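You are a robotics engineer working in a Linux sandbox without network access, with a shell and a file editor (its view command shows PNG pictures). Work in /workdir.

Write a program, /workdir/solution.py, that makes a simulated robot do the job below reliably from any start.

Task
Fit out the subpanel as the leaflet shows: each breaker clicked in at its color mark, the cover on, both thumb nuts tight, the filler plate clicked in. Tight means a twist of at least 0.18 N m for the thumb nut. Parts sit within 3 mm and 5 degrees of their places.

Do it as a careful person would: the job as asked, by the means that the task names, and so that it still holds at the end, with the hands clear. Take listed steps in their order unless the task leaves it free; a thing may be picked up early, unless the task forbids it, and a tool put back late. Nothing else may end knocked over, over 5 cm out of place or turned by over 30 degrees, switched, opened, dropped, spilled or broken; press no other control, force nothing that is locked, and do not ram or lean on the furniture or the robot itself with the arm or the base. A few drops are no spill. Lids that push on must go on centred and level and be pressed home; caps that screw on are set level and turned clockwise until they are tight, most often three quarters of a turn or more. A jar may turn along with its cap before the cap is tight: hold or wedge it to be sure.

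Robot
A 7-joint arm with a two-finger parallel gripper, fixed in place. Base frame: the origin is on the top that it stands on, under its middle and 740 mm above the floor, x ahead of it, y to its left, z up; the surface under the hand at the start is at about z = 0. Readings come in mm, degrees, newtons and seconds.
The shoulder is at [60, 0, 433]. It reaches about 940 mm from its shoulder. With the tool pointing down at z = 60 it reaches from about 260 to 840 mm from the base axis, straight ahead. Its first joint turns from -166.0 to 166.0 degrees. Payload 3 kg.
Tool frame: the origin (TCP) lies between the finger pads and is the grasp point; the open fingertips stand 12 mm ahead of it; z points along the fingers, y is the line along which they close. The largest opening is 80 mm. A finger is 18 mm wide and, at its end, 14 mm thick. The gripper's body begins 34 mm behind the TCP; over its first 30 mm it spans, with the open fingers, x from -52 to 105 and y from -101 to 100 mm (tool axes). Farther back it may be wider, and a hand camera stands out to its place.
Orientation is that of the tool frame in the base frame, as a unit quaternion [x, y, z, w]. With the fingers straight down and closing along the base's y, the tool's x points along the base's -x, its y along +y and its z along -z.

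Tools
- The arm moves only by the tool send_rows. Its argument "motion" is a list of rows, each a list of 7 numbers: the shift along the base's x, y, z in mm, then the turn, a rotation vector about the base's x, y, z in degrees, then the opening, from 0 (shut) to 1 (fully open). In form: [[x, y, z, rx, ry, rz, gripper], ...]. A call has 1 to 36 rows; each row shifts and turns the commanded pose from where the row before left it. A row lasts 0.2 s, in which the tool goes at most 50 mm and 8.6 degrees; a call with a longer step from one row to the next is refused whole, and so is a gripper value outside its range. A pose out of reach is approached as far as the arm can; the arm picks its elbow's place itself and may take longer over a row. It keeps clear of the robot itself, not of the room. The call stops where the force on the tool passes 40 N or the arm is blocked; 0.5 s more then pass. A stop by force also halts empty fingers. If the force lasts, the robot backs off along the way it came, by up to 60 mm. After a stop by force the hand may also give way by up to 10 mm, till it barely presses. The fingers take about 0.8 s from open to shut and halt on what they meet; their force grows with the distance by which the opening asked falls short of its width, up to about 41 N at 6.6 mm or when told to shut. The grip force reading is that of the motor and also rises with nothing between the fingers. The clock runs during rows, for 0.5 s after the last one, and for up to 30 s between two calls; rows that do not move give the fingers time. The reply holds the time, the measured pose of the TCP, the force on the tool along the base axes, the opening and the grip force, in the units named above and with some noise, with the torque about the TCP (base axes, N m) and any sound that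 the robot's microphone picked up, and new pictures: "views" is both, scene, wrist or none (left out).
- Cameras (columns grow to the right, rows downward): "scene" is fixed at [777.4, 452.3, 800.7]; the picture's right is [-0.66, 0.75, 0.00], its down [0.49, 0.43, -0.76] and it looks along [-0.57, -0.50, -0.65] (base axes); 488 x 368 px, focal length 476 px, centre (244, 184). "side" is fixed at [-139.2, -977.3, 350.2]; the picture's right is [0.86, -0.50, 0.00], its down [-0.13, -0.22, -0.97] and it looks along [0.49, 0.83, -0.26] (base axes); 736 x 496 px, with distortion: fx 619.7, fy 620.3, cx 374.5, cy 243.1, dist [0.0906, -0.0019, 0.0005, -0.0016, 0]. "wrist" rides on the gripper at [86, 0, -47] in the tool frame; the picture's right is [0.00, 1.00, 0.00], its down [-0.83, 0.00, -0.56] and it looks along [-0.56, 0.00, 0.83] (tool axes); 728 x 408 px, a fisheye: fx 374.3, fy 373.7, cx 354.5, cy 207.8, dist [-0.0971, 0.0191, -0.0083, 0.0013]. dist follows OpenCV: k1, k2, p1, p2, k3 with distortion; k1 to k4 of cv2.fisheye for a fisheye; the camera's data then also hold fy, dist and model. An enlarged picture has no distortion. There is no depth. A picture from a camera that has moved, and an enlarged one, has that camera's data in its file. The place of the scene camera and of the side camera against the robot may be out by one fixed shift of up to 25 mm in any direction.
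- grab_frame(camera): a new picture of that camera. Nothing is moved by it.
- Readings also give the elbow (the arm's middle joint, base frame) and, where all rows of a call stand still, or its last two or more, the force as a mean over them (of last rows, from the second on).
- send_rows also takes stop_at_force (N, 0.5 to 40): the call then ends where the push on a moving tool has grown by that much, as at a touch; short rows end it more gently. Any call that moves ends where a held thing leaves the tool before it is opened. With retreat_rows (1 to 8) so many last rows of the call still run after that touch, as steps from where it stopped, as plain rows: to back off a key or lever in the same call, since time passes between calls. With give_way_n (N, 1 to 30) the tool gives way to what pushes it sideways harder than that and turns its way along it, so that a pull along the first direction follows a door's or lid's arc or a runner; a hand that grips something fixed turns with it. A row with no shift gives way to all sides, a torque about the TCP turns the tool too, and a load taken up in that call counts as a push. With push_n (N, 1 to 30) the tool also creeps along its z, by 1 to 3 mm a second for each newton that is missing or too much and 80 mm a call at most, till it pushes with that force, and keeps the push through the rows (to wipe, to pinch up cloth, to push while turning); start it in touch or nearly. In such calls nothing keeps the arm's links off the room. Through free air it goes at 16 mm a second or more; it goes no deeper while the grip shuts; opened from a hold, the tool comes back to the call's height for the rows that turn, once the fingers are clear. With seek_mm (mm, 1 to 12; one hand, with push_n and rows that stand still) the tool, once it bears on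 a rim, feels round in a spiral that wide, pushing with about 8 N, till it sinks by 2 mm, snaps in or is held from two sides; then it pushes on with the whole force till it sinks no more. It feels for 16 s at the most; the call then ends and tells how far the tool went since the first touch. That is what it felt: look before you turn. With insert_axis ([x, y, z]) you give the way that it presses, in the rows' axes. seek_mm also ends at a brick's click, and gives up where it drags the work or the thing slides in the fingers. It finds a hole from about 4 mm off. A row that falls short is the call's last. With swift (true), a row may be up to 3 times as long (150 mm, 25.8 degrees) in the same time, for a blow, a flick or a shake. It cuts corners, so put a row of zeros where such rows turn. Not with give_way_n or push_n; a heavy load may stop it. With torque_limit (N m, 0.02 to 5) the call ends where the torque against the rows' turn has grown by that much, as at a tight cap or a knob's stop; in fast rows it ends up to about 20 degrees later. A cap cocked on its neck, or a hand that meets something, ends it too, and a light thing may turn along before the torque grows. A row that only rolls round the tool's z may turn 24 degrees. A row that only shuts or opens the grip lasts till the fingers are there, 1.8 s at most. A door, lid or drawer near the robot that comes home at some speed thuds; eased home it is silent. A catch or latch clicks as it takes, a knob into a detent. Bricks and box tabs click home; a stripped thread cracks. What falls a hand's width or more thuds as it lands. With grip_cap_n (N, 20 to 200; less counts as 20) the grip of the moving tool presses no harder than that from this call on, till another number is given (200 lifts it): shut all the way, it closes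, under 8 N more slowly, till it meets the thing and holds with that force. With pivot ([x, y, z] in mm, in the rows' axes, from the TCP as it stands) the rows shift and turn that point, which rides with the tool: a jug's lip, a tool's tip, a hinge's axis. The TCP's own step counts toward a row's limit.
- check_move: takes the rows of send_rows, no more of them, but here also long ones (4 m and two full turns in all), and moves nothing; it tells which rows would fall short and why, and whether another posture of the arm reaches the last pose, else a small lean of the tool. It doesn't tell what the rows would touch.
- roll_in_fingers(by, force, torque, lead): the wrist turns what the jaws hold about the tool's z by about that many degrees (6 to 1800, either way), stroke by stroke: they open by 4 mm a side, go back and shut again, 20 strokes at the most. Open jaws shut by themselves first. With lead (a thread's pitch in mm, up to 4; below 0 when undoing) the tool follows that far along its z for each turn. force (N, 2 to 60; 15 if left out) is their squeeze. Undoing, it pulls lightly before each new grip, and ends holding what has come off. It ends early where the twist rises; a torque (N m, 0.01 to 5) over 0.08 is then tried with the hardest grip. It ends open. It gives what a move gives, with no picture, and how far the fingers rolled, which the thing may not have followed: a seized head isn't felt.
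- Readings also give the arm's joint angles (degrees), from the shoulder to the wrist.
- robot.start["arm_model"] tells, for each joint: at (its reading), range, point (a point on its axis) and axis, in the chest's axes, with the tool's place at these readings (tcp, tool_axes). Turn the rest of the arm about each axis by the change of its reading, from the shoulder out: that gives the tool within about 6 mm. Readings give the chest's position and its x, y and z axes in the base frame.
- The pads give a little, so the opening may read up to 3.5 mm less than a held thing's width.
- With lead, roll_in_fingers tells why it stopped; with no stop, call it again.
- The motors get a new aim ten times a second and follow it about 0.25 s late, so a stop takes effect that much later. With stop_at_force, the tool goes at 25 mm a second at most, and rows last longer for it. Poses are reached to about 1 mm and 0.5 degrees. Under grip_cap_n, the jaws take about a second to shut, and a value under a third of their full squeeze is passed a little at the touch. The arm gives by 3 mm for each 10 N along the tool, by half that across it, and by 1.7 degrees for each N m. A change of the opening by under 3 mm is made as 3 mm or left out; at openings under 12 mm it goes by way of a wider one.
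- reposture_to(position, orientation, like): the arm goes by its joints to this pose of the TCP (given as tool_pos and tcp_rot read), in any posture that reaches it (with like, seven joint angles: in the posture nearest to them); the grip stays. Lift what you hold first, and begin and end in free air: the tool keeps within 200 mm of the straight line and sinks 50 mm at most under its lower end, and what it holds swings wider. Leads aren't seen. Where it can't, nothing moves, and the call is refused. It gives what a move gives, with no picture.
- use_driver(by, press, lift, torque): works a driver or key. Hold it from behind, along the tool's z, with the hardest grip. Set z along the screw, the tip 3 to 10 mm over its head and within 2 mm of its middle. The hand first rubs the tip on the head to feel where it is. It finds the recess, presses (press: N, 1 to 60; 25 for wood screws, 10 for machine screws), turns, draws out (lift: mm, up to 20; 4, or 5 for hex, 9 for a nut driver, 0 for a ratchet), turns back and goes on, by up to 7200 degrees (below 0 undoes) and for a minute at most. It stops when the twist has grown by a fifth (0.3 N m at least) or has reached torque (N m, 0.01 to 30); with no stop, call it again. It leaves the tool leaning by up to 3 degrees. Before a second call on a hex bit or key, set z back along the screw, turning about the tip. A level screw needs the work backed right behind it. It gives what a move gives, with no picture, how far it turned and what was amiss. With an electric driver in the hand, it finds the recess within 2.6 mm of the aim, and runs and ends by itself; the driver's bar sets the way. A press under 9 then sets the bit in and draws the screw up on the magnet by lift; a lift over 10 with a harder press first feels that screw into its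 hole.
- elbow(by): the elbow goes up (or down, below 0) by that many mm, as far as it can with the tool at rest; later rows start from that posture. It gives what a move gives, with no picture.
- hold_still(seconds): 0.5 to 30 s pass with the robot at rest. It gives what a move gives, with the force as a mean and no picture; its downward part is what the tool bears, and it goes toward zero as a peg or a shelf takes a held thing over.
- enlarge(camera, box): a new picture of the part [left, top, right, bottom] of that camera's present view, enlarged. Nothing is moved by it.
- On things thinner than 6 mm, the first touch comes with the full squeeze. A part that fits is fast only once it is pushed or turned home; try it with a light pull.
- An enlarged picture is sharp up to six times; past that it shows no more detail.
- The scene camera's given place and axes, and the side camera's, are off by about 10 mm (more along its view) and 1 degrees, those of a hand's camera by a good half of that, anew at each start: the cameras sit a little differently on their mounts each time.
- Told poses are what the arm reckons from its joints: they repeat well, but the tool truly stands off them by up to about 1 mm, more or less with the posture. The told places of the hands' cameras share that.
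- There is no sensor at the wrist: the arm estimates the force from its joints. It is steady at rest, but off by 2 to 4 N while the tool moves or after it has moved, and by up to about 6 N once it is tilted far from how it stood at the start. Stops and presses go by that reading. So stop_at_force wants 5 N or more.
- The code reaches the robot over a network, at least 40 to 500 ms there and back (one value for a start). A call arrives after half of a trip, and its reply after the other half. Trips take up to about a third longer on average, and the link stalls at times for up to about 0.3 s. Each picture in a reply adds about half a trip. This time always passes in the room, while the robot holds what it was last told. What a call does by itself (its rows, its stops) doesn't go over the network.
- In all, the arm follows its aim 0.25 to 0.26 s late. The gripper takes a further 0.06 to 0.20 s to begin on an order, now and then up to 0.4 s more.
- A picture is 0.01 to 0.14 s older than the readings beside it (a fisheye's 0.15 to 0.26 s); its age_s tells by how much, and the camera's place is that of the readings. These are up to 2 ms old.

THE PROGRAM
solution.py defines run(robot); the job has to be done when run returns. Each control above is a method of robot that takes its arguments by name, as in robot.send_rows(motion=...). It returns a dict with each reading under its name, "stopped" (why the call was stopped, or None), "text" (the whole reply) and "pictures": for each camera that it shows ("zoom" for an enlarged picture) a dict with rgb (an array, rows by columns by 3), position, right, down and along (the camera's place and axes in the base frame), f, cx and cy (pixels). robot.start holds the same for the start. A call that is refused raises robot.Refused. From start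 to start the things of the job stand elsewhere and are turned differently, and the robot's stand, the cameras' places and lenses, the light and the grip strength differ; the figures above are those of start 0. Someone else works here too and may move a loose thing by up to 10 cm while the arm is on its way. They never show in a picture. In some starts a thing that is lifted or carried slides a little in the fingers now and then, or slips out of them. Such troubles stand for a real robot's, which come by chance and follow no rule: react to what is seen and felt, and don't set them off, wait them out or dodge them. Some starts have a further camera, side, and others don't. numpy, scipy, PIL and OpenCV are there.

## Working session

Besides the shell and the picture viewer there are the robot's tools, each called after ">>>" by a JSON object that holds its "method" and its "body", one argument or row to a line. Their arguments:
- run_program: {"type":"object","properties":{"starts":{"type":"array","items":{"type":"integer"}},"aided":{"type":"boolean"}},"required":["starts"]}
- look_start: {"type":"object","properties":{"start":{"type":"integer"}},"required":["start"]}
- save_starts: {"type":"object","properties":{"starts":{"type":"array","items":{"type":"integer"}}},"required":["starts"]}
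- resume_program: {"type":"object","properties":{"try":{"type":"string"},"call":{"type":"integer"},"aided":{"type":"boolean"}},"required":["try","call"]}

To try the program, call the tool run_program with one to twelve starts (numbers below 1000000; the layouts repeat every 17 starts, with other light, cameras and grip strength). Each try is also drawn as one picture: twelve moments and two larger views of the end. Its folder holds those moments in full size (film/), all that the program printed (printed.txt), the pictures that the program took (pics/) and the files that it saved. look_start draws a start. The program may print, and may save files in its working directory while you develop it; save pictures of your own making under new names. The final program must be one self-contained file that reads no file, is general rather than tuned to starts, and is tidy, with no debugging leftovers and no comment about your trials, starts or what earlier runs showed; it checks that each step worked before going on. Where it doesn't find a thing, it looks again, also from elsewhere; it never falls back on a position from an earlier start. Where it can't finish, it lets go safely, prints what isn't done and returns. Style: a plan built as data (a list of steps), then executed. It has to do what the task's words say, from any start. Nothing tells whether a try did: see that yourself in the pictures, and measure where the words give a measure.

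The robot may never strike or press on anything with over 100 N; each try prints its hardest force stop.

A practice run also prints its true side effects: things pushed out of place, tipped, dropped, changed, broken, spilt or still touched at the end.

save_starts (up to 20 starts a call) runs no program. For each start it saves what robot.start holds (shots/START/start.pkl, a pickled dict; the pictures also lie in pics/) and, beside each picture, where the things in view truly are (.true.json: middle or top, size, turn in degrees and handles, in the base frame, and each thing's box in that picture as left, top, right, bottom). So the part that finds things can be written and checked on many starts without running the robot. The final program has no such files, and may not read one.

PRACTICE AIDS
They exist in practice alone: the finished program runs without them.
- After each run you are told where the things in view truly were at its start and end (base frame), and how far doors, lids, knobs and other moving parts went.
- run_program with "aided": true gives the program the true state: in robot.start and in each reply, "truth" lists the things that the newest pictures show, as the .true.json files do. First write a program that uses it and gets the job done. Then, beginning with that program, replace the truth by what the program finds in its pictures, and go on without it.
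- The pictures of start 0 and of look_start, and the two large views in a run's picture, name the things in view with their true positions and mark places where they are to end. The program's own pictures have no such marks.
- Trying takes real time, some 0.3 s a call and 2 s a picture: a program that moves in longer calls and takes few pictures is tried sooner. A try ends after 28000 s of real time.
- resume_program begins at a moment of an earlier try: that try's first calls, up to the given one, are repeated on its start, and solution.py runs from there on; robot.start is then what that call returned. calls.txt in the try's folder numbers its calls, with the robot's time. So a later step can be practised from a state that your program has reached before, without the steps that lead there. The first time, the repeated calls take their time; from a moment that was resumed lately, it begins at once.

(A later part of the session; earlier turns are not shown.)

```bash
cd /workdir && cat src/e_hand.py src/f_plan.py
```

```text
# --------------------------------------------------------------------------
# The hand: moving, gripping, looking
# --------------------------------------------------------------------------

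class Trouble(Exception):
    """Something did not go as planned."""


class Hand:
    def __init__(self, robot):
        self.robot = robot
        self.reply = robot.start
        self.aim = self.pose
        self.opening = min(1.0, self.gap / FULL_GAP)
        self.mount = np.eye(4)
        self.lens = None
        self.sounds = ""

    @property
    def pose(self):
        return pose(self.reply["tool_pos"], Rotation.from_quat(self.reply["tcp_rot"]).as_matrix())

    @property
    def joints(self):
        return np.array(self.reply["joint angles"], float)

    @property
    def gap(self):
        return self.reply["finger_gap"]

    @property
    def force(self):
        return np.array(self.reply.get("mean force", self.reply["force"]), float)

    @property
    def clicked(self):
        """Whether a catch was heard to take, and not to let go again."""
        return self.sounds.rfind("snap") > self.sounds.rfind("pop")

    def call(self, control, **arguments):
        try:
            reply = getattr(self.robot, control)(**arguments)
        except self.robot.Refused as refusal:
            raise Trouble(f"{control} was refused: {refusal}") from None
        if "tool_pos" in reply:
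            self.reply = reply
        self.sounds += " ".join(line for line in reply["text"].splitlines() if line.startswith("heard"))
        return reply

    def rows(self, poses):
        return [[*(B[:3, 3] - A[:3, 3]).tolist(), *rotvec(B[:3, :3] @ A[:3, :3].T).tolist(), self.opening]
                for A, B in zip(poses, poses[1:])]

    def can_pass(self, waypoints):
        return not self.call("check_move", motion=self.rows([self.aim, *waypoints])).get("would fall short")

    def move(self, *waypoints, step=40.0, rest=0, **options):
        """Takes the tool through the waypoints, step mm a row; tells whether it got there."""
        rows = self.rows(fill_in([self.aim, *waypoints], step, 8.0)) if waypoints else []
        rows += [[0.0] * 6 + [self.opening]] * rest
        for first in range(0, len(rows), 36):
            reply = self.call("send_rows", motion=rows[first:first + 36], **options)
            if reply["stopped"] or "out of reach" in reply["text"]:
                self.aim = self.pose
                return False
        if "push_n" in options:
            self.aim = self.pose
        elif waypoints:
            self.aim = waypoints[-1]
        return True

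    def go(self, *waypoints, **options):
        if not self.move(*waypoints, **options):
            raise Trouble(f"the arm did not get there: {self.reply['stopped'] or 'out of reach'}")

    def creep(self, *waypoints):
        """Moves slowly, and gives up at a touch."""
        self.go(*waypoints, step=20, stop_at_force=8)

    def settle(self):
        """Lets the arm come to rest, and reckons further moves from where it truly is."""
        self.move(rest=2)
        self.aim = self.pose

    def jaws(self, width):
        if abs(width - self.opening * FULL_GAP) > 0.1:
            self.opening = width / FULL_GAP
            self.move(rest=1)

    def reposture(self, joints, splits=2):
        T = tool_at(joints)
        try:
            self.call("reposture_to", position=T[:3, 3].tolist(), like=joints.tolist(),
                      orientation=Rotation.from_matrix(T[:3, :3]).as_quat().tolist())
        except Trouble:
            if not splits:
                raise
            self.reposture((self.joints + joints) / 2, splits - 1)
            self.reposture(joints, splits - 1)
        self.aim = self.pose if self.reply["stopped"] else T
        if self.reply["stopped"]:
            raise Trouble(f"the arm was stopped: {self.reply['stopped']}")

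    def swing(self, joints, room):
        """Takes the empty hand to a posture, round the things in the room; tells whether there was a way."""
        if np.abs(joints - self.joints).max() < 0.5:
            return True
        route = find_route(self.joints, joints, PALM + fingers(self.opening * FULL_GAP), room)
        for posture in route:
            self.reposture(posture)
        return bool(route) and self.move(rest=1)

    def look(self, screens, points=None):
        """The whole picture, or the part of it round the points enlarged."""
        screens = [*screens, (self.pose, finger_boxes(self.gap) + PALM_BOXES)]
        if points is None:
            self.lens = View(self.call("grab_frame", camera="wrist")["pictures"]["wrist"], self.mount, screens)
            return self.lens
        pixels = self.lens.pixels(apply(inv(self.pose @ CAMERA_ON_TOOL @ self.mount), points))
        low, high = pixels.min(0), pixels.max(0)
        half = np.minimum(max((high - low).max() / 2, 45), self.lens.size / 2)
        middle = np.clip((low + high) / 2, half, self.lens.size - half)
        frame = np.r_[middle - half, middle + half].round().astype(int).tolist()
        return View(self.call("enlarge", camera="wrist", box=frame)["pictures"]["zoom"], self.mount, screens)


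# --------------------------------------------------------------------------
# What stands on the bench, and how a thing can be carried across it
# --------------------------------------------------------------------------

UNSEEN_TOP = 470.0
LOOSE_TOP = 88.0
CARRY_HEIGHTS = ((88, 88), (88, 105), (105, 105), (88, 117), (117, 117), (88, 129), (129, 129), (152, 152))
MOST_EFFORT = 900


@dataclass(eq=False)
class Thing:
    kind: str
    pose: np.ndarray
    fitted: bool = False

    @property
    def shape(self):
        return SHAPES[self.kind]

    @property
    def middle(self):
        return apply(self.pose, self.shape.middle)

    @property
    def corners(self):
        return apply(self.pose, corners(self.shape.bounds))


class Bench:
    def __init__(self):
        self.things = []
        self.firm = np.zeros((0, 2), np.float32)

    def add(self, thing):
        """Notes a thing, and that there is bench under it."""
        self.things.append(thing)
        feet = thing.corners[thing.corners[:, 2] < 12, :2]
        self.firm = np.concatenate([self.firm, feet]).astype(np.float32)

    def all(self, kind):
        return [thing for thing in self.things if thing.kind == kind]

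    def screens(self, without=None):
        return [(np.eye(4), [*STAND_BOXES, TRUNK_BOX]),
                *[(thing.pose, thing.shape.boxes) for thing in self.things if thing is not without]]

    def solids(self, without=None):
        return STAND + Solids(*[(thing.pose, thing.shape.bulk) for thing in self.things if thing is not without])

    def room(self, without=None):
        """All that the arm has to keep clear of, the unseen space round the work included."""
        known = np.concatenate([self.firm, corners(box(-200, 200, -200, 200, 0, 0))[:, :2]])
        outwards = [turn("z", angle) for angle in range(0, 360, 30)]
        wall = [box(0, 900, -1200, 1200, 0, UNSEEN_TOP)]
        fence = [(T @ shift((known @ T[:2, 0]).max() + 250 if self.all("leaflet") else 240), wall) for T in outwards]
        return self.solids(without) + Solids(*fence)

    def inside(self, point):
        """How far a point lies within the stretch of bench that things have stood on."""
        return cv2.pointPolygonTest(cv2.convexHull(self.firm), (float(point[0]), float(point[1])), True)


@dataclass(eq=False)
class Grip:
    hold: np.ndarray  # the tool in the thing's frame
    width: float  # nothing for a fingertip that presses on the thing
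    fitting: bool = False
    cost: float = 0.0

    @property
    def opening(self):
        return min(max(self.width + 14, 24), FULL_GAP) if self.width else 0.0


@dataclass(eq=False)
class Leg:
    """One move of a thing: the grip, the posture at the perch, the tool's way and the thing's goal."""
    grip: Grip
    posture: np.ndarray
    way: list
    goal: np.ndarray
    cost: float
    final: bool = False


def perch_over(G):
    """Where the hand waits and looks before it goes to G."""
    back = G @ shift(z=-70)
    return shift(z=max(0, 135 - back[2, 3])) @ back


def approach(G):
    return [perch_over(G), G @ shift(z=-28), G]


def tilt_of(T):
    return math.degrees(math.acos(np.clip(-T[2, 2], -1, 1)))


@cache
def grips(shape, up):
    """The ways to close the fingers on a thing that lies with its direction up uppermost, the best first."""
    down, own, found = -np.array(up, float), Solids((np.eye(4), shape.boxes)), []
    depth = (corners(shape.bounds) @ down).max()
    tips = corners(box(-9, 9, 0, 0, 0, FINGERTIP))
    for rank, pinch in enumerate(shape.pinches):
        axis = np.eye(3)[pinch.axis]
        if abs(axis @ down) > 0.5:
            continue
        for tilt, y in product((0, 22, -22, 27, -27, 13, -13, 35, -35, 43, -43), (axis, -axis)):
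            z = twist(np.r_[0, 0, 0, tilt * axis])[:3, :3] @ down
            hold = pose(pinch.point, np.array([np.cross(y, z), y, z]).T)
            hold[2, 3] += max(0, pinch.ledge + 2.6 - apply(hold, tips)[:, 2].min())
            hold[:3, 3] -= down * max(0, (apply(hold, tips) @ down).max() + 1.8 - depth)
            holds = np.array([shift(z=extra) @ hold for extra in (0, 1, 2)])
            clear = (PALM + fingers(pinch.width + 2)).gap(holds, own) > 0.5
            for yaw in range(0, 180, 30) if shape.round else [0]:
                if clear.any():
                    found.append(Grip(turn("z", yaw) @ holds[clear.argmax()], pinch.width,
                                      rank == 0 and z[2] < -0.999, abs(tilt) / 4 + 2 * rank))
    return sorted(found, key=lambda grip: grip.cost)


def presses(shape, T, heading):
    """The ways to set the shut fingertips on a thing so that it slides along heading and does not tip."""
    spots, middle = apply(T, shape.spots), apply(T, shape.middle)
    usable = (unit(shape.normals) @ T[2, :3] > 0.9) & ~np.isin(shape.paints, COLOURS)
    usable[usable] = ~rays_blocked(apply(inv(T), middle + 1e5 * UP), shape.spots[usable], shape.boxes)
    foot = cv2.convexHull(spots[spots[:, 2] < spots[:, 2].min() + 1, :2].astype(np.float32))
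    steady = [p for p in spots[usable] if all(cv2.pointPolygonTest(foot, tuple(q[:2]), True) > spare
                                              for q, spare in ((p, 4), (p + 0.6 * p[2] * heading, -2.5)))]
    if not steady:
        return
    outward = math.degrees(math.atan2(middle[1] - SHOULDER[1], middle[0] - SHOULDER[0]))
    points = [min(steady, key=lambda p: np.linalg.norm((p - aim)[:2])) for aim in (middle, middle + 14 * heading)]
    for point, tilt, yaw, flip in product(points, (0, 25, 38), (0, 180, 30, -30, 60, -60, 90, -90, 135, -135), (0, 180)):
        G = pose(point) @ turn("z", outward + yaw) @ turn("y", -tilt) @ turn("z", flip) @ TOOL_DOWN
        yield Grip(inv(T) @ G @ shift(9 * np.sign(round(G[2, 0], 3)), 0, -FINGERTIP), 0.0)


def yaw_and_slope(T):
    """The heading of the tool's closing line, and the tool's turn once that heading is taken out."""
    yaw = math.degrees(math.atan2(-T[0, 1], T[1, 1]))
    return yaw, turn("z", -yaw) @ pose(turn=T[:3, :3])


def sweeps(A, B):
    """Ways from A to B, round the arm's foot or straight, each with a cost."""
    (yaw_a, slope_a), (yaw_b, slope_b) = yaw_and_slope(A), yaw_and_slope(B)
    a, b = (complex(*(T[:2, 3] - SHOULDER[:2])) for T in (A, B))
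    swing = np.angle(b / a)
    roll = (yaw_b - yaw_a - math.degrees(swing) + 180) % 360 - 180
    shares = np.linspace(0, 1, 9)
    slopes = [between(slope_a, slope_b, share) for share in shares]
    heights = np.interp(shares, (0, 0.5) if B[2, 3] > A[2, 3] else (0.5, 1), (A[2, 3], B[2, 3]))
    tracks = [(abs(a) + radial * (abs(b) - abs(a))) * np.exp(1j * (np.angle(a) + shares * swing))
              for radial in (shares, 1 - (1 - shares) ** 3, shares ** 3)]
    for detour, track in enumerate([*tracks, a + shares * (b - a)]):
        for spin in (roll, roll - math.copysign(360, roll))[:1 + (abs(roll) > 50)]:
            yaws = yaw_a + shares * (math.degrees(swing) + spin)
            yield abs(spin) / 25 + 1.5 * detour, [flat(SHOULDER[0] + p.real, SHOULDER[1] + p.imag, yaw, z) @ slope
                                                  for p, yaw, z, slope in zip(track, yaws, heights, slopes)]


def cheapest(legs, count):
    """The best of the first few legs that there are."""
    return min(islice(filter(None, legs), count), key=lambda leg: leg.cost, default=None)


class Planner:
    """Finds the next leg that brings a thing to its place, by way of the bench if it has to be taken anew."""

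    def __init__(self, bench, thing, places, aside=(0, 0, 0), banned=()):
        self.bench, self.thing, self.shape, self.places = bench, thing, thing.shape, places
        self.room = bench.room(without=thing)
        self.aside, self.banned = aside, banned
        self.known, self.effort = {}, 0

    def stances(self, G, opening, spare):
        """The postures at the perch from which the hand may come to G, if there is room for it there."""
        key = G.round(2).tobytes(), opening, spare
            poses, jaws = fill_in(approach(G), 14), fingers(opening)
            fits = (len(self.clear_postures(G, spare)) and hand_clearance(poses, PALM, self.room).min() > 6 + spare
                    and jaws.lowest(poses).min() > 1 and jaws.gap(poses, self.room).min() > 2.5 + spare)
            self.known[key] = self.clear_postures(poses[0], spare) if fits else ()

    def clear_postures(self, T, spare):
        found = postures(T, 8.0)
        found = found[joint_slack(found) > 2 + spare]
        for other in self.banned:
            found = found[np.abs(found - other).max(1) > 25]
        return found[arm_clearance(found, PALM, self.room) > 20 + spare] if len(found) else found

    def course(self, starts, G, way, load, spare):
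        """The cost and first posture of the best way for the arm to come to G and go on from there."""
        coming, going = fill_in(approach(G), 30, 9), fill_in([G, *way], 30, 9)
        paths = follow(starts, np.concatenate([coming, going[1:]]))
        paths = paths[joint_slack(paths[:, -1]) > 2 + spare]
        costs = awkwardness(paths[:, ::2]).max(1, initial=0)
        self.effort += 1
        for k in np.argsort(costs)[:8]:
            if (arm_clearance(paths[k, len(coming) - 1:], PALM + load, self.room).min() > 18 + spare
                    and arm_clearance(paths[k, :len(coming)], PALM, self.room).min() > 18 + spare):
                return costs[k], paths[k, 0]
        return None

    def ways(self, G, T, load, spare):
        """Ways through the air from over G to over T that keep the hand and its load clear."""
        lows = [load.lowest(X[None])[0] for X in (G, T)]
        carried, outward = load + PALM, unit(G[:2, 3] - SHOULDER[:2])
        for sidestep in range(0, 100, 12):
            low = pose(np.r_[sidestep * outward, 16]) @ G
            if carried.gap(fill_in([low, shift(z=130) @ low]), STAND).min() > 12:
                break
        rise = [shift(z=16) @ G, low] if sidestep else []
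        tried = set()
        for first, last in CARRY_HEIGHTS:
            if last < lows[1] + 16:
                continue
            for cost, sweep in sweeps(shift(z=first - lows[0] - 16) @ low, shift(z=last - lows[1]) @ T):
                poses = fill_in(sweep, 25, 10)
                if (cost not in tried and load.lowest(poses).min() > LOOSE_TOP - 25
                        and carried.gap(poses, self.room).min() > 10 + spare):
                    tried.add(cost)
                    yield cost + (first + last) / 60, rise + sweep

    def carry(self, start, goal, grip, final, spare):
        G, T = start @ grip.hold, goal @ grip.hold
        starts = self.stances(G, grip.opening, spare) if tilt_of(T) < 80 and self.effort < MOST_EFFORT else ()
        if not len(starts) or not (final or len(self.stances(T, grip.opening, 4.0))):
            return None
        load = Solids((inv(grip.hold), self.shape.boxes))
        for cost, way in islice(self.ways(G, pose(self.aside) @ T if final else T, load, spare), 4):
            found = self.course(starts, G, [*way, T], load, spare)
            if found:
                return Leg(grip, found[1], way, goal, found[0] + cost + grip.cost + max(0, tilt_of(T) - 69), final)
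        return None

    def carries(self, start, goal, final=False, spare=0.0):
        up = start[2, :3] * (np.abs(start[2, :3]) == np.abs(start[2, :3]).max())
        return (self.carry(start, goal, grip, final, spare)
                for grip in grips(self.shape, tuple(np.sign(up))) if grip.fitting or not final)

    def finishes(self, start, spare=0.0):
        return (leg for place in self.places for leg in self.carries(start, place, True, spare))

    def merit(self, points, liked=400.0):
        """How handy each spot on the bench is: near the liked reach, with no tall thing close by."""
        reach = np.linalg.norm(points - SHOULDER[:2], axis=1)
        space = self.room.point_gap(np.c_[points, np.full(len(points), 70.0)])
        return np.minimum(space, 130) - np.maximum(0, liked - 80 - reach) - np.maximum(0, reach - liked) * 0.6

    def stops(self, rest):
        """For one bare spot of the bench after another, the poses in which the thing could rest there."""
        ticks = np.arange(-900, 901, 25.0)
        points = np.array([point for point in product(ticks, ticks) if self.bench.inside(point) > 10])
        radius = np.linalg.norm(np.ptp(self.shape.bounds, axis=0)[:2]) / 2
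        points = points[self.room.point_gap(np.c_[points, np.full(len(points), 5.0)]) > radius + 8]
        target = self.places[0][:2, 3]
        liked = min(np.linalg.norm(target - SHOULDER[:2]) + 70, 470)
        merits = self.merit(points, liked) - np.linalg.norm(points - target, axis=1) / 8
        chosen = []
        for point in points[np.argsort(-merits)]:
            if len(chosen) < 8 and all(np.linalg.norm(point - other) > 65 for other in chosen):
                chosen.append(point)
                yield [flat(*point, yaw) @ rest for yaw in ([0] if self.shape.round else range(0, 360, 30))]

    def stand_ups(self, start, spare=0.0):
        """Legs that leave the thing upright where it can be taken for fitting."""
        for poses in self.stages:
            legs = [cheapest(self.carries(start, stage, spare=spare), 1) for stage in poses]
            yield from (leg for leg in sorted(filter(None, legs), key=lambda leg: leg.cost) if self.serves(leg.goal))

    def serves(self, stage):
        key = stage.tobytes()
            self.known[key] = any(self.finishes(stage, 2.0))

    def turnings(self, start):
        """Legs that leave the thing on the same side, where it can be stood up."""
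        rest = max(self.shape.rests, key=lambda T: T[2, :3] @ start[2, :3])
        for halfway in chain.from_iterable(self.stops(rest)):
            leg = cheapest(self.carries(start, halfway), 1)
            if leg and any(self.stand_ups(halfway, 2.0)):
                yield leg

    def slides(self, start):
        """Legs that slide the thing under a fingertip to a handier spot."""
        steps = np.array([turn("z", angle)[:3, 0] * length for angle in range(0, 360, 20) for length in (30, 55, 80)])
        here = self.thing.middle
        gains = self.merit((here + steps)[:, :2]) - self.merit(here[None, :2])
        body = Solids((np.eye(4), self.shape.boxes))
        gap = min(6.0, body.gap(start[None], self.room)[0] - 1)
        for step in steps[np.argsort(-gains)][:(gains > 8).sum()]:
            goal = pose(step) @ start
            if (self.bench.inside(here + step) < min(10, self.bench.inside(here))
                    or body.gap(fill_in([start, goal], 8), self.room).min() < gap):
                continue
            for grip in presses(self.shape, start, unit(step)):
                G, T = start @ grip.hold, goal @ grip.hold
                starts = self.stances(G, 0.0, 0.0)
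                found = len(starts) and len(self.stances(T, 0.0, 0.0)) and self.course(starts, G, [T], Solids(), 0.0)
                if found and (PALM + fingers(0)).gap(fill_in([G, T]), self.room).min() > 4:
                    yield Leg(grip, found[1], [T], goal, found[0])

    @cached_property
    def stages(self):
        return list(self.stops(self.shape.rests[0]))

    def leg(self, stage):
        """A leg that fits the thing (stage 0), or that brings it one, two or three legs short of that."""
        legs = (self.finishes, self.stand_ups, self.turnings, self.slides)[stage]
        return cheapest(legs(self.thing.pose), 1 if stage else 4)
```

```bash
cd /workdir && cat src/g_look.py src/d_find.py
```

```text
# --------------------------------------------------------------------------
# Looking the bench over
# --------------------------------------------------------------------------

PARTS = {"blue breaker": 2, "red breaker": 2, "green breaker": 1, "yellow breaker": 1, "thumb nut": 2, "filler plate": 1}
# The small parts are easily taken for a stain: they have to show more of their colours or of their edges.
PROOF = {"filler plate": (0.72, 0.25), "thumb nut": (0.3, 0.28)}
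# Places for the camera: reach from the shoulder, height and outward pitch.
OVERLOOKS = ((360, 560, 0), (500, 600, 0), (560, 560, 15))


def bearing_of(point):
    return math.degrees(math.atan2(point[1] - SHOULDER[1], point[0] - SHOULDER[0]))


def blobs(chart):
    """Points where something small stands out from the bench, the clearest first."""
    layer = dict(zip(PAINTS, np.maximum(chart.evidence, 0)))
    bare = (chart.seen & (np.abs(chart.tones[..., 1:]).max(-1) < 0.14)).astype(np.float32)
    solid = np.max([layer[paint] for paint in ("black", "white", *COLOURS)], axis=0)
    found = []
    for strength, size in ((solid, 13), (np.maximum(layer["brass"], layer["yellow"]), 6)):
        score = chart.blurred(strength, size) - chart.blurred(strength, 4 * size)
        score *= np.minimum(1, 2.2 * chart.blurred(bare, 3.5 * size) / (chart.blurred(np.float32(chart.seen), 3.5 * size) + 0.01))
        width = int(4 * size / chart.cell) | 1
        peaks = (score == cv2.dilate(score, np.ones((width, width)))) & (score > 0.13) & chart.seen
        found += zip(score[peaks], chart.grid[peaks])
    return [point for _, point in sorted(found, key=lambda entry: -entry[0])]


def shows_colour(thing, chart):
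    """Whether a breaker's handle and mark show in its own colour."""
    shape = thing.shape
    coloured = np.isin(shape.paints, COLOURS)
    if not coloured.any():
        return True
    eye = apply(inv(thing.pose), chart.view.eye)
    spots = shape.spots[coloured & ((shape.normals * (eye - shape.spots)).sum(1) > 0)]
    spots = spots[~rays_blocked(eye, spots, shape.boxes)]
    rows, columns = np.clip(chart.cells(apply(thing.pose, spots))[0] + 0.5, 0, len(chart.grid) - 1).astype(int).T
    votes = {paint: (chart.evidence[PAINTS.index(paint), rows, columns] > 0.3).sum() for paint in COLOURS}
    own = votes.pop(shape.paints[coloured][0])
    return own > max(0.15 * len(spots), *votes.values())


def identify(view, point):
    """The part that stands near the point, if any."""
    chart, found = Chart(view, point, 110, 1.5), []
    for kind in PARTS:
        shape = SHAPES[kind]
        poses = [flat(*point[:2], yaw) @ rest for rest in shape.rests for yaw in ([0] if shape.round else range(0, 360, 15))]
        evidence, share, support, T = locate(shape, chart, poses, 18 if shape.round else 40)
        thing = Thing(kind, T)
        least_share, least_support = PROOF.get(kind, (0.3, 0.2))
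        if share > least_share and support > least_support and share * support > 0.1 and shows_colour(thing, chart):
            found.append((evidence * support, thing))
    return max(found, key=lambda entry: entry[0], default=(0, None))[1]


def align(mount, panel, sightings):
    """The camera's mount and the panel's pose that agree best with sightings (view, model points, pixels)."""
    def solution(x):
        return twist(x[:6]), flat(*panel[:2, 3], yaw_of(panel)) @ flat(*x[6:])

    def misfit(x):
        camera, T = solution(x)
        misses = [(view.pixels(apply(inv(view.told @ camera) @ T, points)) - pixels).ravel() * 6 / math.sqrt(len(points))
                  for view, points, pixels in sightings]
        return np.concatenate([*misses, x / [6, 6, 6, 0.6, 0.6, 0.6, 30, 30, 5]])

    return solution(least_squares(misfit, np.r_[mount[:3, 3], rotvec(mount[:3, :3]), np.zeros(3)], loss="soft_l1").x)


class Lookout:
    """Keeps the notes of the bench true to what the wrist camera sees."""

    def __init__(self, hand, bench):
        self.hand, self.bench = hand, bench

    @property
    def panel(self):
        return self.bench.all("panel")[0]

    def look(self, points=None, without=None):
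        return self.hand.look(self.bench.screens(without), points)

    def stand_at(self, ways):
        """Brings the tool to the start of the way that the arm can follow best, and gives that way."""
        room, options = self.bench.room(), []
        for way in ways:
            poses = fill_in(way)
            if hand_clearance(poses, PALM + fingers(0), room).min() > 20:
                options += [(awkwardness(path).max() + np.abs(path[0] - self.hand.joints).max() / 25, path, way)
                            for path in follow(postures(way[0], 8.0), poses) if joint_slack(path).min() > 2]
        options = (option for option in sorted(options, key=lambda option: option[0])
                   if arm_clearance(option[1], PALM, room).min() > 22)
        return next((way for _, path, way in islice(options, 3) if self.hand.swing(path[0], room)), None)

    def overlooks(self, near, stride):
        """Pictures from above, stride degrees apart round the arm; those of the place near the point first."""
        self.hand.jaws(0)
        first = np.clip(bearing_of(near), -85, 85)
        bearings = [bearing for bearing in first + stride * np.arange(-10, 11) if abs(bearing) < 105]
        cameras = [flat(*SHOULDER[:2], bearing) @ shift(reach, 0, height) @ turn("y", -pitch) @ TOOL_DOWN @ turn("z", 90)
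                   for (reach, height, pitch), bearing in product(OVERLOOKS, bearings)]
        for camera in sorted(cameras, key=lambda T: np.linalg.norm((apply(T, [0, -30, 580]) - near)[:2])):
            if self.stand_at([[camera @ inv(CAMERA_ON_TOOL)]]):
                yield self.look()

    def find_large(self, kind, near, poses=None):
        """Finds the panel, the leaflet or the cover: near one of the poses, or else anywhere."""
        shape = SHAPES[kind]
        for view in self.overlooks(near, 38):
            chart = Chart(view, view.eye, 720, 4.0)
            anywhere = [flat(*view.eye[:2], yaw) for yaw in range(0, 360, 12)]
            _, share, support, T = locate(shape, chart, poses or anywhere, 170 if poses else 400, lift=5)
            if share > 0.4 and support > 0.25 and share * support > 0.15:
                thing = Thing(kind, T)
                self.bench.add(thing)
                return thing, view
        raise Trouble(f"the {kind} is nowhere to be seen")

    def missing(self, kinds):
        return [kind for kind in kinds if len(self.bench.all(kind)) < PARTS[kind]]

    def find_parts(self, kinds, near):
        """Looks until none of the parts of these kinds is missing."""
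        blanks = []
        for count, view in enumerate(self.overlooks(near, 20)):
            for point in blobs(Chart(view, view.eye, 620, 3.5, floor=12)):
                if (np.linalg.norm((point - SHOULDER)[:2]) < 930 and np.linalg.norm(point - near) < 340 + 25 * count
                        and np.linalg.norm((point - view.eye)[:2]) < 520 and self.bench.solids().point_gap(point) > 14
                        and sum(np.linalg.norm(point - blank) < 30 for blank in blanks) < 2):
                    thing = identify(self.look(point + corners(box(-70, 70, -70, 70, 0, 0))), point)
                    if not (thing and self.note(thing)):
                        blanks.append(point)
                if not self.missing(kinds):
                    return

    def note(self, found):
        """Notes a part as newly found or, with all of its kind known, as moved; tells whether it is news."""
        if self.bench.solids().point_gap(found.middle) < 5:
            return False
        if not self.missing([found.kind]):
            others = [thing for thing in self.bench.all(found.kind)
                      if not thing.fitted and np.linalg.norm(thing.middle - found.middle) < 150]
            if not others:
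                return False
            self.bench.things.remove(min(others, key=lambda thing: np.linalg.norm(thing.middle - found.middle)))
        self.bench.add(found)
        return True

    def seek(self, kind, near):
        if kind == "cover":
            self.find_large(kind, near)
        else:
            self.find_parts([kind], near)

    def calibrate(self, views):
        """Learns how the camera sits on the hand, from these and further pictures of the panel."""
        hand, panel = self.hand, self.panel
        points = edge_points(panel.shape, 12)[0]

        def sighting(view, doubt):
            view.camera = view.told @ hand.mount
            view.screens = [screen for screen in view.screens if screen[1] is not panel.shape.boxes]
            T = panel.pose
            if doubt > 6:
                T = locate(panel.shape, Chart(view, panel.middle, 400, 3.0), [T], doubt, lift=6)[3]
            T, _ = refine(panel.shape, view, T, [4, 4, 4, 1, 1, 1], (4, 2.5, 1.5, 1) if doubt > 2 else (1.5, 1))
            shown = points[view.shows(view.project(apply(T, points))) & ~view.hides(apply(T, points))]
            return view, shown, view.project(apply(T, shown))

        sightings = [sighting(view, 25) for view in views]
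        outward = unit(panel.pose[:2, 3] - SHOULDER[:2])
        spot = panel.pose[:2, 3] + outward * max(0, 345 - np.linalg.norm(panel.pose[:2, 3] - SHOULDER[:2]))
        across = np.array([-outward[1], outward[0]])
        for height, doubt, rolls in ((400, 20, (-90, 90)), (205, 4, (135, 45, -45, -135))):
            way = self.stand_at([flat(*spot + across * side * roll / 135, bearing_of(spot) + start + roll, height) @ TOOL_DOWN
                                 for roll in np.linspace(rolls[0], rolls[-1], 7)]
                                for side, start in product((80, -80), (0, 45, -45, 90, -90, 180)))
            if way is None:
                raise Trouble("the camera cannot be brought over the panel")
            stride = 6 // (len(rolls) - 1)
            for k in range(0, 7, stride):
                hand.go(*way[max(0, k - stride + 1):k + 1], rest=2)
                views.append(self.look())
                sightings.append(sighting(views[-1], doubt))
                hand.mount, panel.pose = align(hand.mount, panel.pose, sightings)
        hand.mount, panel.pose = align(hand.mount, panel.pose, [sighting(view, 1) for view in views])

    def survey(self):
        hand = self.hand
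        hand.go(shift(z=max(0, UNSEEN_TOP + 60 - hand.aim[2, 3])) @ hand.aim)
        panel, view = self.find_large("panel", hand.aim[:3, 3] + [400, 0, 0])
        behind = [panel.pose @ flat(0, 265, yaw) @ SHAPES["leaflet"].rests[0] for yaw in (-4, 4)]
        leaflet, leaflet_view = self.find_large("leaflet", behind[0][:3, 3], behind)
        self.calibrate([view, leaflet_view])
        leaflet.pose = locate(leaflet.shape, Chart(leaflet_view, leaflet.middle, 600, 4.0), [leaflet.pose], 30, lift=2)[3]
        self.find_large("cover", apply(panel.pose, [-250, 0, 0]))
        self.find_parts(PARTS, apply(panel.pose, [350, -40, 0]))

    def confirm(self, thing):
        """Measures a thing anew from close by; tells whether it is still about where it was."""
        shape = thing.shape
        size = np.ptp(shape.bounds, axis=0).max()
        view = self.look(apply(thing.pose, corners(shape.bounds + [[-14], [14]])), without=thing)
        chart = Chart(view, thing.middle, size + 70, size / 110 + 0.5)
        _, share, support, T = locate(shape, chart, [thing.pose], 10)
        if support < 0.22 or share < 0.2:
            return False
        thing.pose = T
        return True

    def hold_of(self, thing, hold):
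        """How the fingers hold a thing that may have slid between them."""
        tool = self.hand.pose
        T = tool @ inv(hold)
        view = self.hand.look([], apply(T, corners(thing.shape.bounds + [[-8], [8]])))
        T, support = refine(thing.shape, view, T, [2, 0.4, 2, 0.7, 4, 0.7], (3, 1.6, 0.9, 0.6), tool[:3, :3])
        return inv(T) @ tool, support


# --------------------------------------------------------------------------
# Finding a shape in pictures: by its colours first, then by its edges
# --------------------------------------------------------------------------

# How each paint looks against the bench: log brightness, log red over green and log green over blue,
# each with its spread. A paint that looks otherwise in deep shade or in a glint has a second line.
LOOKS = (
    ("bench", (-0.15, -0.02, -0.02), (0.50, 0.07, 0.08)),
    ("black", (-0.70, -0.20, -0.32), (0.55, 0.08, 0.08)),
    ("black", (-1.50, -0.05, -0.10), (0.40, 0.15, 0.18)),
    ("paper", (0.00, -0.19, -0.28), (0.60, 0.08, 0.10)),
    ("grey", (-0.10, -0.28, -0.42), (0.55, 0.09, 0.10)),
    ("white", (0.50, -0.20, -0.28), (0.35, 0.07, 0.07)),
    ("blue", (-0.20, -0.68, -0.85), (0.60, 0.25, 0.22)),
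    ("blue", (0.20, -0.40, -0.62), (0.50, 0.09, 0.10)),
    ("red", (-0.60, 0.80, -0.20), (0.60, 0.30, 0.20)),
    ("red", (0.10, 0.25, -0.26), (0.50, 0.15, 0.08)),
    ("green", (0.10, -0.85, 0.25), (0.60, 0.30, 0.30)),
    ("green", (0.30, -0.48, -0.05), (0.50, 0.10, 0.12)),
    ("yellow", (0.30, -0.03, 1.10), (0.55, 0.12, 0.50)),
    ("brass", (-0.20, 0.05, 0.62), (0.65, 0.15, 0.30)),
    ("brass", (0.65, -0.25, 0.40), (0.35, 0.15, 0.35)),
    ("hole", (-2.10, 0.40, 0.30), (0.70, 0.50, 0.50)),
)
PAINTS = list(dict.fromkeys(paint for paint, _, _ in LOOKS))
WORTH = dict.fromkeys((*COLOURS, "hole"), 4)


class Chart:
    """A picture laid on a level square, as evidence of each paint against the bench."""

    def __init__(self, view, centre, half, cell, floor=0.0):
        self.view, self.cell, self.floor = view, cell, floor
        ticks = np.arange(-half, half, cell)
        self.grid = np.stack(np.meshgrid(centre[0] + ticks, centre[1] + ticks, floor, indexing="ij"), -1)[:, :, 0]
        pixels = view.project(self.grid)
        self.seen = view.shows(pixels) & ~view.hides(self.grid)
        blur = 0.4 * cell * view.focal[0] / (view.eye[2] - floor)
        picture = cv2.GaussianBlur(view.rgb.astype(np.float32), (0, 0), max(blur, 0.5))
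        level = np.log(cv2.remap(picture, pixels.astype(np.float32), None, cv2.INTER_LINEAR) + 4)
        tones = np.dstack([level[..., 1], level[..., 0] - level[..., 1], level[..., 1] - level[..., 2]])
        warmth = tones[..., 1] + tones[..., 2]
        tones -= np.median(tones[self.seen & (warmth >= np.median(warmth[self.seen]))], axis=0)
        bench = (self.seen & (np.abs(tones[..., 1:]).max(-1) < 0.12)).astype(np.float32)
        tones[..., 0] -= self.blurred(tones[..., 0] * bench, 70) / (self.blurred(bench, 70) + 0.02)
        self.tones = tones
        odds = np.full((len(PAINTS), *warmth.shape), 0.02, np.float32)
        for paint, mean, spread in LOOKS:
            odds[PAINTS.index(paint)] += np.exp(-0.5 * (((tones - mean) / spread) ** 2).sum(-1))
        self.evidence = self.seen * np.clip(np.log(odds / (odds[0] ** 0.6 * odds.max(0) ** 0.4)) / 2, -1, 1)

    def blurred(self, layer, millimetres):
        small = max(1, int(millimetres / self.cell / 4))
        coarse = cv2.resize(layer, None, fx=1 / small, fy=1 / small, interpolation=cv2.INTER_AREA)
        return cv2.resize(cv2.GaussianBlur(coarse, (0, 0), millimetres / self.cell / small), layer.shape[::-1])

    def cells(self, points):
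        """Where points show on the chart, and how many cells they move per millimetre."""
        eye = self.view.eye
        gain = (eye[2] - self.floor) / np.maximum(eye[2] - points[:, 2:], 1)
        return (eye[:2] + (points[:, :2] - eye[:2]) * gain - self.grid[0, 0, :2]) / self.cell, gain / self.cell

    def match(self, shape, T, offsets):
        """The evidence, in square millimetres, for the shape at T moved by each offset; and the most there can be."""
        eye = apply(inv(T), self.view.eye)
        area = (shape.normals * unit(eye - shape.spots)).sum(1)
        facing = np.flatnonzero(area > 0)
        facing = facing[~rays_blocked(eye, shape.spots[facing], shape.boxes)]
        lit = 0.65 + 0.35 * unit(shape.normals[facing]) @ T[2, :3]
        weights = area[facing] * lit * [WORTH.get(paint, 1) for paint in shape.paints[facing]]
        layers = np.array([PAINTS.index(paint) for paint in shape.paints[facing]])
        at, gain = self.cells(apply(T, shape.spots[facing]))
        size = len(self.grid)
        rows, columns = (np.clip(at[:, k] + 0.5 + np.outer(offsets[:, k], gain), 0, size - 1).astype(int) for k in (0, 1))
        return self.evidence.ravel()[(layers * size + rows) * size + columns] @ weights, weights.sum()

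    def search(self, shape, poses, reach, step):
        """The best level shift of each pose within reach, as (evidence, share of the most, pose), best first."""
        ticks = np.arange(-(reach // step), reach // step + 1) * step
        offsets = np.stack(np.meshgrid(ticks, ticks), -1).reshape(-1, 2)
        offsets = offsets[np.hypot(*offsets.T) <= reach + step / 2]
        found = []
        for T in poses:
            scores, most = self.match(shape, T, offsets)
            found.append((scores.max(), scores.max() / most, shift(*offsets[scores.argmax()]) @ T))
        return sorted(found, key=lambda entry: -entry[0])


def edge_points(shape, spacing):
    lengths = np.linalg.norm(shape.edges[:, 1] - shape.edges[:, 0], axis=1)
    counts = np.maximum(1, (lengths / spacing).astype(int))
    first, second = np.repeat(shape.edges, counts, axis=0).transpose(1, 0, 2)
    share = np.concatenate([(np.arange(n) + 0.5) / n for n in counts])[:, None]
    return first + share * (second - first), unit(second - first)


def edge_peaks(view, pixels, normals, scales, reach):
    """Across each point of an outline: how far off the picture's edges lie, in mm, and how clear they are."""
    ticks = np.linspace(-1.5 * reach, 1.5 * reach, 61)
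    across = pixels[:, None] + normals[:, None] * (ticks * scales[:, None])[..., None]
    step, along = normals[:, None], (normals[:, ::-1] * [1, -1] * scales[:, None])[:, None]
    slope = sum(view.sample(across + k * along + step) - view.sample(across + k * along - step) for k in (-0.6, 0, 0.6))
    slope = np.linalg.norm(slope / 3, axis=-1) / np.sqrt(view.sample(across).mean(-1) / 100 + 0.1)
    before, middle, after = slope[:, :-2], slope[:, 1:-1], slope[:, 2:]
    peak = (middle > before) & (middle >= after)
    nudge = 0.5 * (before - after) / np.where(peak, before - 2 * middle + after, -np.inf)
    return ticks[1:-1] + nudge * (ticks[1] - ticks[0]), peak * middle ** 2 / (middle ** 2 + 25 ** 2)


def refine(shape, view, T, spread, reaches, axes=np.eye(3)):
    """The pose near T that lays the shape's edges on the picture's, and the share of them that show.

    spread is the error to expect along and about the axes; reaches say how far to look, round by round."""
    points, directions = edge_points(shape, max(1.5, np.ptp(shape.bounds, axis=0).max() / 70))
    pivot = pose(apply(T, shape.middle), axes)
    numbers, prior = np.zeros(6), 1 / np.square(spread, dtype=float)

    def placed(x):
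        return pivot @ twist(x) @ inv(pivot) @ T

    for reach in reaches:
        now = placed(numbers)
        world = apply(now, points)
        clear = (view.shows(view.project(world), 8) & ((world - view.eye) @ view.camera[:3, 2] > 10)
                 & ~view.hides(world) & ~rays_blocked(apply(inv(now), view.eye), points, shape.boxes))
        if clear.sum() < 12:
            return T, 0.0
        pixels, scales = view.project(world[clear]), 1 / view.grain(world[clear])
        normals = unit(view.project(apply(now, (points + 0.1 * directions)[clear])) - pixels)[:, ::-1] * [1, -1]
        slopes = np.stack([((view.project(apply(placed(numbers + 0.01 * row), points[clear])) - pixels) * normals).sum(1)
                           for row in np.eye(6)], 1) / scales[:, None] / 0.01
        offsets, clarity = edge_peaks(view, pixels, normals, scales, reach)
        change = np.zeros(6)
        for width in np.geomspace(0.6 * reach, 0.25 * reach, 8):
            pull = clarity * np.exp(-0.5 * ((offsets - (slopes @ change)[:, None]) / width) ** 2)
            total = pull.sum(1)
            wanted, trust = (pull * offsets).sum(1) / (total + 1e-9), total / (total + 0.3)
            weighed = slopes.T * trust / (0.25 + 0.4 * reach) ** 2
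            change = np.linalg.solve(weighed @ slopes + np.diag(prior), weighed @ wanted - prior * numbers)
        numbers = numbers + change
    return placed(numbers), trust.mean()


def distinct(found, count, distance, angle):
    """The first entries, each ending in a pose, that differ from those before them."""
    kept = []
    for entry in found:
        if all((np.array(apart(entry[-1], other[-1])) > (distance, angle)).any() for other in kept):
            kept.append(entry)
        if len(kept) == count:
            break
    return kept


def locate(shape, chart, poses, reach, lift=0.1):
    """Where the shape shows best, within reach of one of the poses: (evidence, its share, edge support, pose)."""
    step = max(3.0, np.ptp(shape.bounds, axis=0).max() / 14)
    results, leeway = [], 0.01 if shape.round else 7.5
    for _, _, T in distinct(chart.search(shape, poses, reach, step)[:60], 4, 2 * step, 25):
        middle = pose(apply(T, shape.middle))
        turned = [middle @ turn("z", angle) @ inv(middle) @ T for angle in np.linspace(-leeway, leeway, 7)]
        T = chart.search(shape, turned, step, step / 4)[0][2]
        finest = max(0.7, 0.6 * chart.view.grain(middle[:3, 3]))
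        T, support = refine(shape, chart.view, T, [step, step, lift, 0.1, 0.1, leeway / 2], np.geomspace(0.6 * step + 1, finest, 3))
        evidence, most = chart.match(shape, T, np.zeros((1, 2)))
        results.append((evidence[0], evidence[0] / most, support, T))
    return max(results, key=lambda result: result[0] * result[2])
```

```bash
cd /workdir && cat src/c_shapes.py src/c_view.py && sed -n 1,40p src/a_geom.py; cat lg.sh; ls runs
```

```text
# --------------------------------------------------------------------------
# The things of the job: boxes and labels, each in a frame on its underside
# --------------------------------------------------------------------------

def outline(b):
    """The edges of a box, or of a flat one."""
    points = np.unique(corners(b), axis=0)
    return [(p, q) for k, p in enumerate(points) for q in points[:k] if (p != q).sum() == 1]


def circle(x, y, z, radius, count=16):
    angles = np.linspace(0, 2 * math.pi, count + 1)
    points = [x, y, z] + radius / math.cos(math.pi / count) * np.c_[np.cos(angles), np.sin(angles), 0 * angles]
    return list(zip(points, points[1:]))


@dataclass
class Pinch:
    """A place for the pads: the axis along which they close, the width there, the point between
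    them, and the height of a ledge that the fingers have to stay above."""
    axis: int
    width: float
    point: tuple
    ledge: float = -math.inf


class Shape:
    """blocks and labels are (paint, box) pairs; a label is a flat box on a block's face.

    extras are boxes to keep clear of that are not looked for; the first pinch is the one for fitting;
    rests are the turns in which the thing lies still, upright first."""

    def __init__(self, blocks, labels=(), lines=None, more_lines=(), extras=(), pinches=(), rests=(),
                 grain=5.0, round=False):
        self.boxes = [b for _, b in blocks]
        self.bounds = np.array([np.min(self.boxes, (0, 1)), np.max(self.boxes, (0, 1))])
        self.middle = self.bounds.mean(0)
        self.bulk = [self.bounds] if round else self.boxes + list(extras)
        self.pinches, self.round = pinches, round
        if lines is None:
            lines = [edge for _, b in (*blocks, *labels) for edge in outline(b)]
        self.edges = np.array([*lines, *more_lines], float)
        spots = [spot for paint, b in blocks for spot in self.face_spots(paint, b, labels, grain)]
        self.spots, self.normals, self.paints = map(np.array, zip(*spots))
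        self.rests = [self.resting(T) for T in rests or [np.eye(4)]]

    def resting(self, T):
        """T's turn, with the middle over the origin and the lowest corner at height zero."""
        lowest = min(apply(T, corners(b))[:, 2].min() for b in self.boxes)
        return shift(*-apply(T, self.middle)[:2], -lowest) @ T

    @staticmethod
    def face_spots(paint, b, labels, grain):
        """Points spread over a block's faces, each with its normal times its area, and its paint."""
        size = b[1] - b[0]
        counts = np.maximum(1, np.round(size / grain)).astype(int)
        ticks = [lo + (np.arange(n) + 0.5) * length / n for lo, length, n in zip(b[0], size, counts)]
        for axis in range(3):
            area = np.delete(size / counts, axis).prod()
            for side, sign in ((0, -1), (1, 1)):
                grid = np.meshgrid(*ticks[:axis], b[side, axis], *ticks[axis + 1:])
                for point in np.stack(grid, -1).reshape(-1, 3):
                    under = [name for name, (lo, hi) in labels if ((point > lo - 0.4) & (point < hi + 0.4)).all()]
                    yield point, sign * area * np.eye(3)[axis], (under or [paint])[-1]


ALL_SIDES = [np.eye(4), turn("y", 90), turn("y", -90), turn("x", 90), turn("x", -90)]
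COLOURS = ("blue", "red", "green", "yellow")
PITCH = 25.4
SHOULDER_TOP, NOSE_TOP, NOSE_HALF = 49.5, 63.5, 21.0


def breaker_shape(colour, poles, body="black", handle_top=74.0):
    half = poles * PITCH / 2 - 0.4
    sides = [("white", box(x, x, -24, 20, 17.6, 41.6)) for x in (-half, half)] if body == "black" else []
    return Shape([(body, box(-half, half, -38, 38, 0, SHOULDER_TOP)),
                  (body, box(-half, half, -NOSE_HALF, NOSE_HALF, SHOULDER_TOP, NOSE_TOP)),
                  (colour, box(3.3 - half, half - 3.3, -16, -5.3, NOSE_TOP, handle_top))],
                 [(colour, box(1.3 - half, half - 1.3, -1, 20.5, 63.8, 63.8)), *sides],
                 pinches=[Pinch(1, 2 * NOSE_HALF, (0, 0, 56.5), SHOULDER_TOP), Pinch(0, 2 * half, (0, 0, 50)),
                          Pinch(2, NOSE_TOP, (0, 10, NOSE_TOP / 2)),
                          *[Pinch(2, SHOULDER_TOP, (0, y, SHOULDER_TOP / 2)) for y in (-33, 33)]],
                 rests=ALL_SIDES)


RIM, SEAT, SLOT_Y, STUD_TOP = 92.0, 40.0, -30.0, 104.0
STUDS = ((-105.0, 62.0), (105.0, 62.0))
COVER_TOP, FILLER_SEAT = 3.0, 88.0
MARKS = (("blue", 1), ("red", 1), ("green", 2), ("red", 1), ("blue", 1), ("yellow", 1))


def slot_x(first, poles=1):
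    return (first + poles / 2 - 4) * PITCH


def panel_shape():
    firsts = np.cumsum([0] + [poles for _, poles in MARKS])
    cells = [(colour, box(slot_x(k, 0) + 1.16, slot_x(k + poles, 0) - 1.16, 18.1, 33.9, 57.4, 57.4))
             for k, (colour, poles) in zip(firsts, MARKS)]
    strip = box(-101.7, 101.7, 17, 35, 50, 57.4)
    walls = [box(-135, 135, y, y + 3, 9, RIM) for y in (-110, 107)] + [box(x, x + 3, -110, 110, 9, RIM) for x in (-135, 132)]
    lugs = [box(x, x + 41.1, 48, 76, RIM - 3, RIM - 0.3) for x in (-132, 90.9)]
    flats = [box(-135, 135, -110, 110, RIM, RIM), box(-132, 132, -107, 107, RIM, RIM),
             *[b.clip(b[1] * [0, 0, 1] - [999, 999, 0]) for b in (strip, *lugs)], *[b for _, b in cells]]
    return Shape([*[("grey", b) for b in walls + lugs], ("black", box(-132, 132, -107, 107, 9, SEAT)), ("white", strip)],
                 cells, lines=[edge for b in flats for edge in outline(b)], grain=12.0,
                 extras=[box(-160, 160, -135, 135, 0, 9), *[box(x - 3, x + 3, y - 3, y + 3, RIM, STUD_TOP) for x, y in STUDS]])


def cover_shape():
    window = box(-102.4, 102.4, -52.2, -7.8, COVER_TOP, COVER_TOP)
    labels = [("white", box(-55, 55, 57, 93, COVER_TOP, COVER_TOP)), ("white", box(-102, 102, -94, -64, COVER_TOP, COVER_TOP))]
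    bar = box(-30, 30, 22, 32, COVER_TOP, 25)
    sheets = [box(-135, 135, -110, -52.2, 0, COVER_TOP), box(-135, 135, -7.8, 110, 0, COVER_TOP),
              *[box(x, x + 32.6, -52.2, -7.8, 0, COVER_TOP) for x in (-135, 102.4)]]
    flats = [box(-135, 135, -110, 110, COVER_TOP, COVER_TOP), window, bar, *[b for _, b in labels]]
    return Shape([*[("grey", b) for b in sheets], ("black", bar)], labels,
                 lines=[edge for b in flats for edge in outline(b)],
                 more_lines=[edge for x, y in STUDS for edge in circle(x, y, COVER_TOP, 3.6, 8)],
                 pinches=[Pinch(1, 10, (0, 27, 17), COVER_TOP)], grain=12.0)


def nut_shape():
    blocks = [box(-9.1, 9.1, -9.1, 9.1, 0, 16)] + [
        b for lo, hi in ((-12.2, -9.1), (9.1, 12.2)) for b in (box(lo, hi, -4.5, 4.5, 0, 16), box(-4.5, 4.5, lo, hi, 0, 16))]
    return Shape([("brass", b) for b in blocks], [("hole", box(-2, 2, -2, 2, z, z)) for z in (0, 16)],
                 lines=[edge for z in (0, 16) for radius, count in ((12.3, 24), (3.25, 12))
                        for edge in circle(0, 0, z, radius, count)],
                 pinches=[Pinch(1, 25, (0, 0, 15))], grain=2.6, round=True)


SHAPES = {
    "blue breaker": breaker_shape("blue", 1),
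    "red breaker": breaker_shape("red", 1, handle_top=75.5),
    "green breaker": breaker_shape("green", 2),
    "yellow breaker": breaker_shape("yellow", 1, body="white"),
    "filler plate": Shape([("black", box(-12.1, 12.1, -21.6, 21.6, 0, 7)), ("black", box(-12.1, 12.1, -26, 26, 7, 9.3)),
                           ("black", box(-10, 10, -2.2, 2.2, 9.3, 24.5))],
                          pinches=[Pinch(1, 4.4, (0, 0, 18), 9.3), Pinch(0, 24.2, (0, 0, 8))],
                          rests=ALL_SIDES[:3], grain=4.0),
    "thumb nut": nut_shape(),
    "cover": cover_shape(),
    "panel": panel_shape(),
    "leaflet": Shape([("paper", box(-210, 210, -152, 152, 0, 2))], lines=outline(box(-210, 210, -152, 152, 2, 2)),
                     extras=[box(-210, 210, -152, 60, -175, 0)], rests=[turn("x", 60.5)], grain=20.0),
}


# --------------------------------------------------------------------------
# Pictures
# --------------------------------------------------------------------------

CAMERA_ON_TOOL = shift(86, 0, -47) @ turn("y", -34.2) @ turn("z", 90)


class View:
    """A picture of the wrist camera.

    mount corrects the camera's told place; screens are (pose, boxes) pairs that hide what is behind them."""

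    def __init__(self, picture, mount, screens=()):
        self.screens = list(screens)
        self.rgb = picture["rgb"]
        self.size = np.array(self.rgb.shape[1::-1])
        axes = np.array([picture["right"], picture["down"], picture["along"]], float).T
        self.told = pose(picture["position"], square_up(axes))
        self.camera = self.told @ mount
        self.focal = np.array([picture["f"], picture.get("fy", picture["f"])])
        self.centre = np.array([picture["cx"], picture["cy"]])
        self.fisheye = picture["dist"] if picture.get("model") == "fisheye" else None
        self.smooth = cv2.GaussianBlur(self.rgb.astype(np.float32), (0, 0), 0.8)

    @property
    def eye(self):
        return self.camera[:3, 3]

    def pixels(self, points):
        """Where points in the camera's frame show."""
        if self.fisheye is None:
            return self.centre + self.focal * points[..., :2] / np.maximum(points[..., 2:], 1e-3)
        off_axis = np.maximum(np.linalg.norm(points[..., :2], axis=-1, keepdims=True), 1e-9)
        angle = np.minimum(np.arctan2(off_axis, points[..., 2:]), 1.4)
        bent = angle * np.polyval([*self.fisheye[::-1], 1], angle ** 2)
        return self.centre + self.focal * points[..., :2] * bent / off_axis

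    def project(self, points):
        return self.pixels(apply(inv(self.camera), points))

    def shows(self, pixels, margin=3):
        return ((pixels > margin) & (pixels < self.size - 1 - margin)).all(-1)

    def hides(self, points):
        hidden = np.zeros(points.shape[:-1], bool)
        for T, boxes in self.screens:
            back = inv(T)
            blocked = rays_blocked(apply(back, self.eye), apply(back, points.reshape(-1, 3)), boxes, slack=-1.5)
            hidden |= blocked.reshape(hidden.shape)
        return hidden

    def grain(self, points):
        """Millimetres to a pixel at the points."""
        return np.linalg.norm(points - self.eye, axis=-1) / self.focal[0]

    def sample(self, pixels):
        """Colours at an array of pixels with two leading dimensions."""
        return cv2.remap(self.smooth, pixels.astype(np.float32), None, cv2.INTER_LINEAR,
                         borderMode=cv2.BORDER_REPLICATE)
import math
from collections import Counter
from collections.abc import Callable
from dataclasses import dataclass, replace
from functools import cache, cached_property
from itertools import chain, islice, product

import cv2
import numpy as np
from scipy.optimize import least_squares
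from scipy.sparse.csgraph import dijkstra
from scipy.spatial.transform import Rotation

# --------------------------------------------------------------------------
# Poses: 4x4 matrices, millimetres and degrees
# --------------------------------------------------------------------------

UP = np.array([0.0, 0.0, 1.0])


def pose(position=(0, 0, 0), turn=None):
    out = np.eye(4)
    out[:3, 3] = position
    if turn is not None:
        out[:3, :3] = turn
    return out


def shift(x=0.0, y=0.0, z=0.0):
    return pose((x, y, z))


def twist(vector):
    """The pose of a shift (first three numbers) and a rotation vector (last three)."""
    return pose(vector[:3], cv2.Rodrigues(np.radians(np.asarray(vector[3:6], float)))[0])


def turn(axis, degrees):
    vector = np.zeros(6)
    vector[3 + "xyz".index(axis)] = degrees
#!/bin/bash
# compact log view
grep -v -e 'check_move' -e 'took gap' -e ' align ' -e 'identify.*None' -e '] hold ' -e 'confirm True' runs/$1/log.txt | sed 's/; the commanded pose.*//; s/ (the readings are from after the stop)//; s/the tool went since the first touch/went/; s/stopped in row [0-9]*: //; s/the force on the tool //; s/array//g; s/it sank and bears again, or is held from two sides/sank/; s/send_rows //' | cut -c1-${2:-150}
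002_start14
003_start0
005_start0
006_start0
007_start0
008_start0
009_start0
010_start0
011_start0
012_start0
012_start17
012_start34
013_start0
013_start102
013_start119
013_start17
013_start34
013_start51
013_start68
013_start85
015_start119
015_start136
015_start17
015_start34
015_start51
015_start68
016_start1003
016_start1004
016_start1005
016_start1006
016_start1007
016_start1008
016_start1009
016_start1012
016_start1014
016_start1016
016_start1017
016_start1018
017_start2
017_start4
017_start5
018_start0
019_start1003
019_start1008
019_start1013
019_start1017
020_start1013
021_start1020
021_start1025
021_start1026
021_start1033
```

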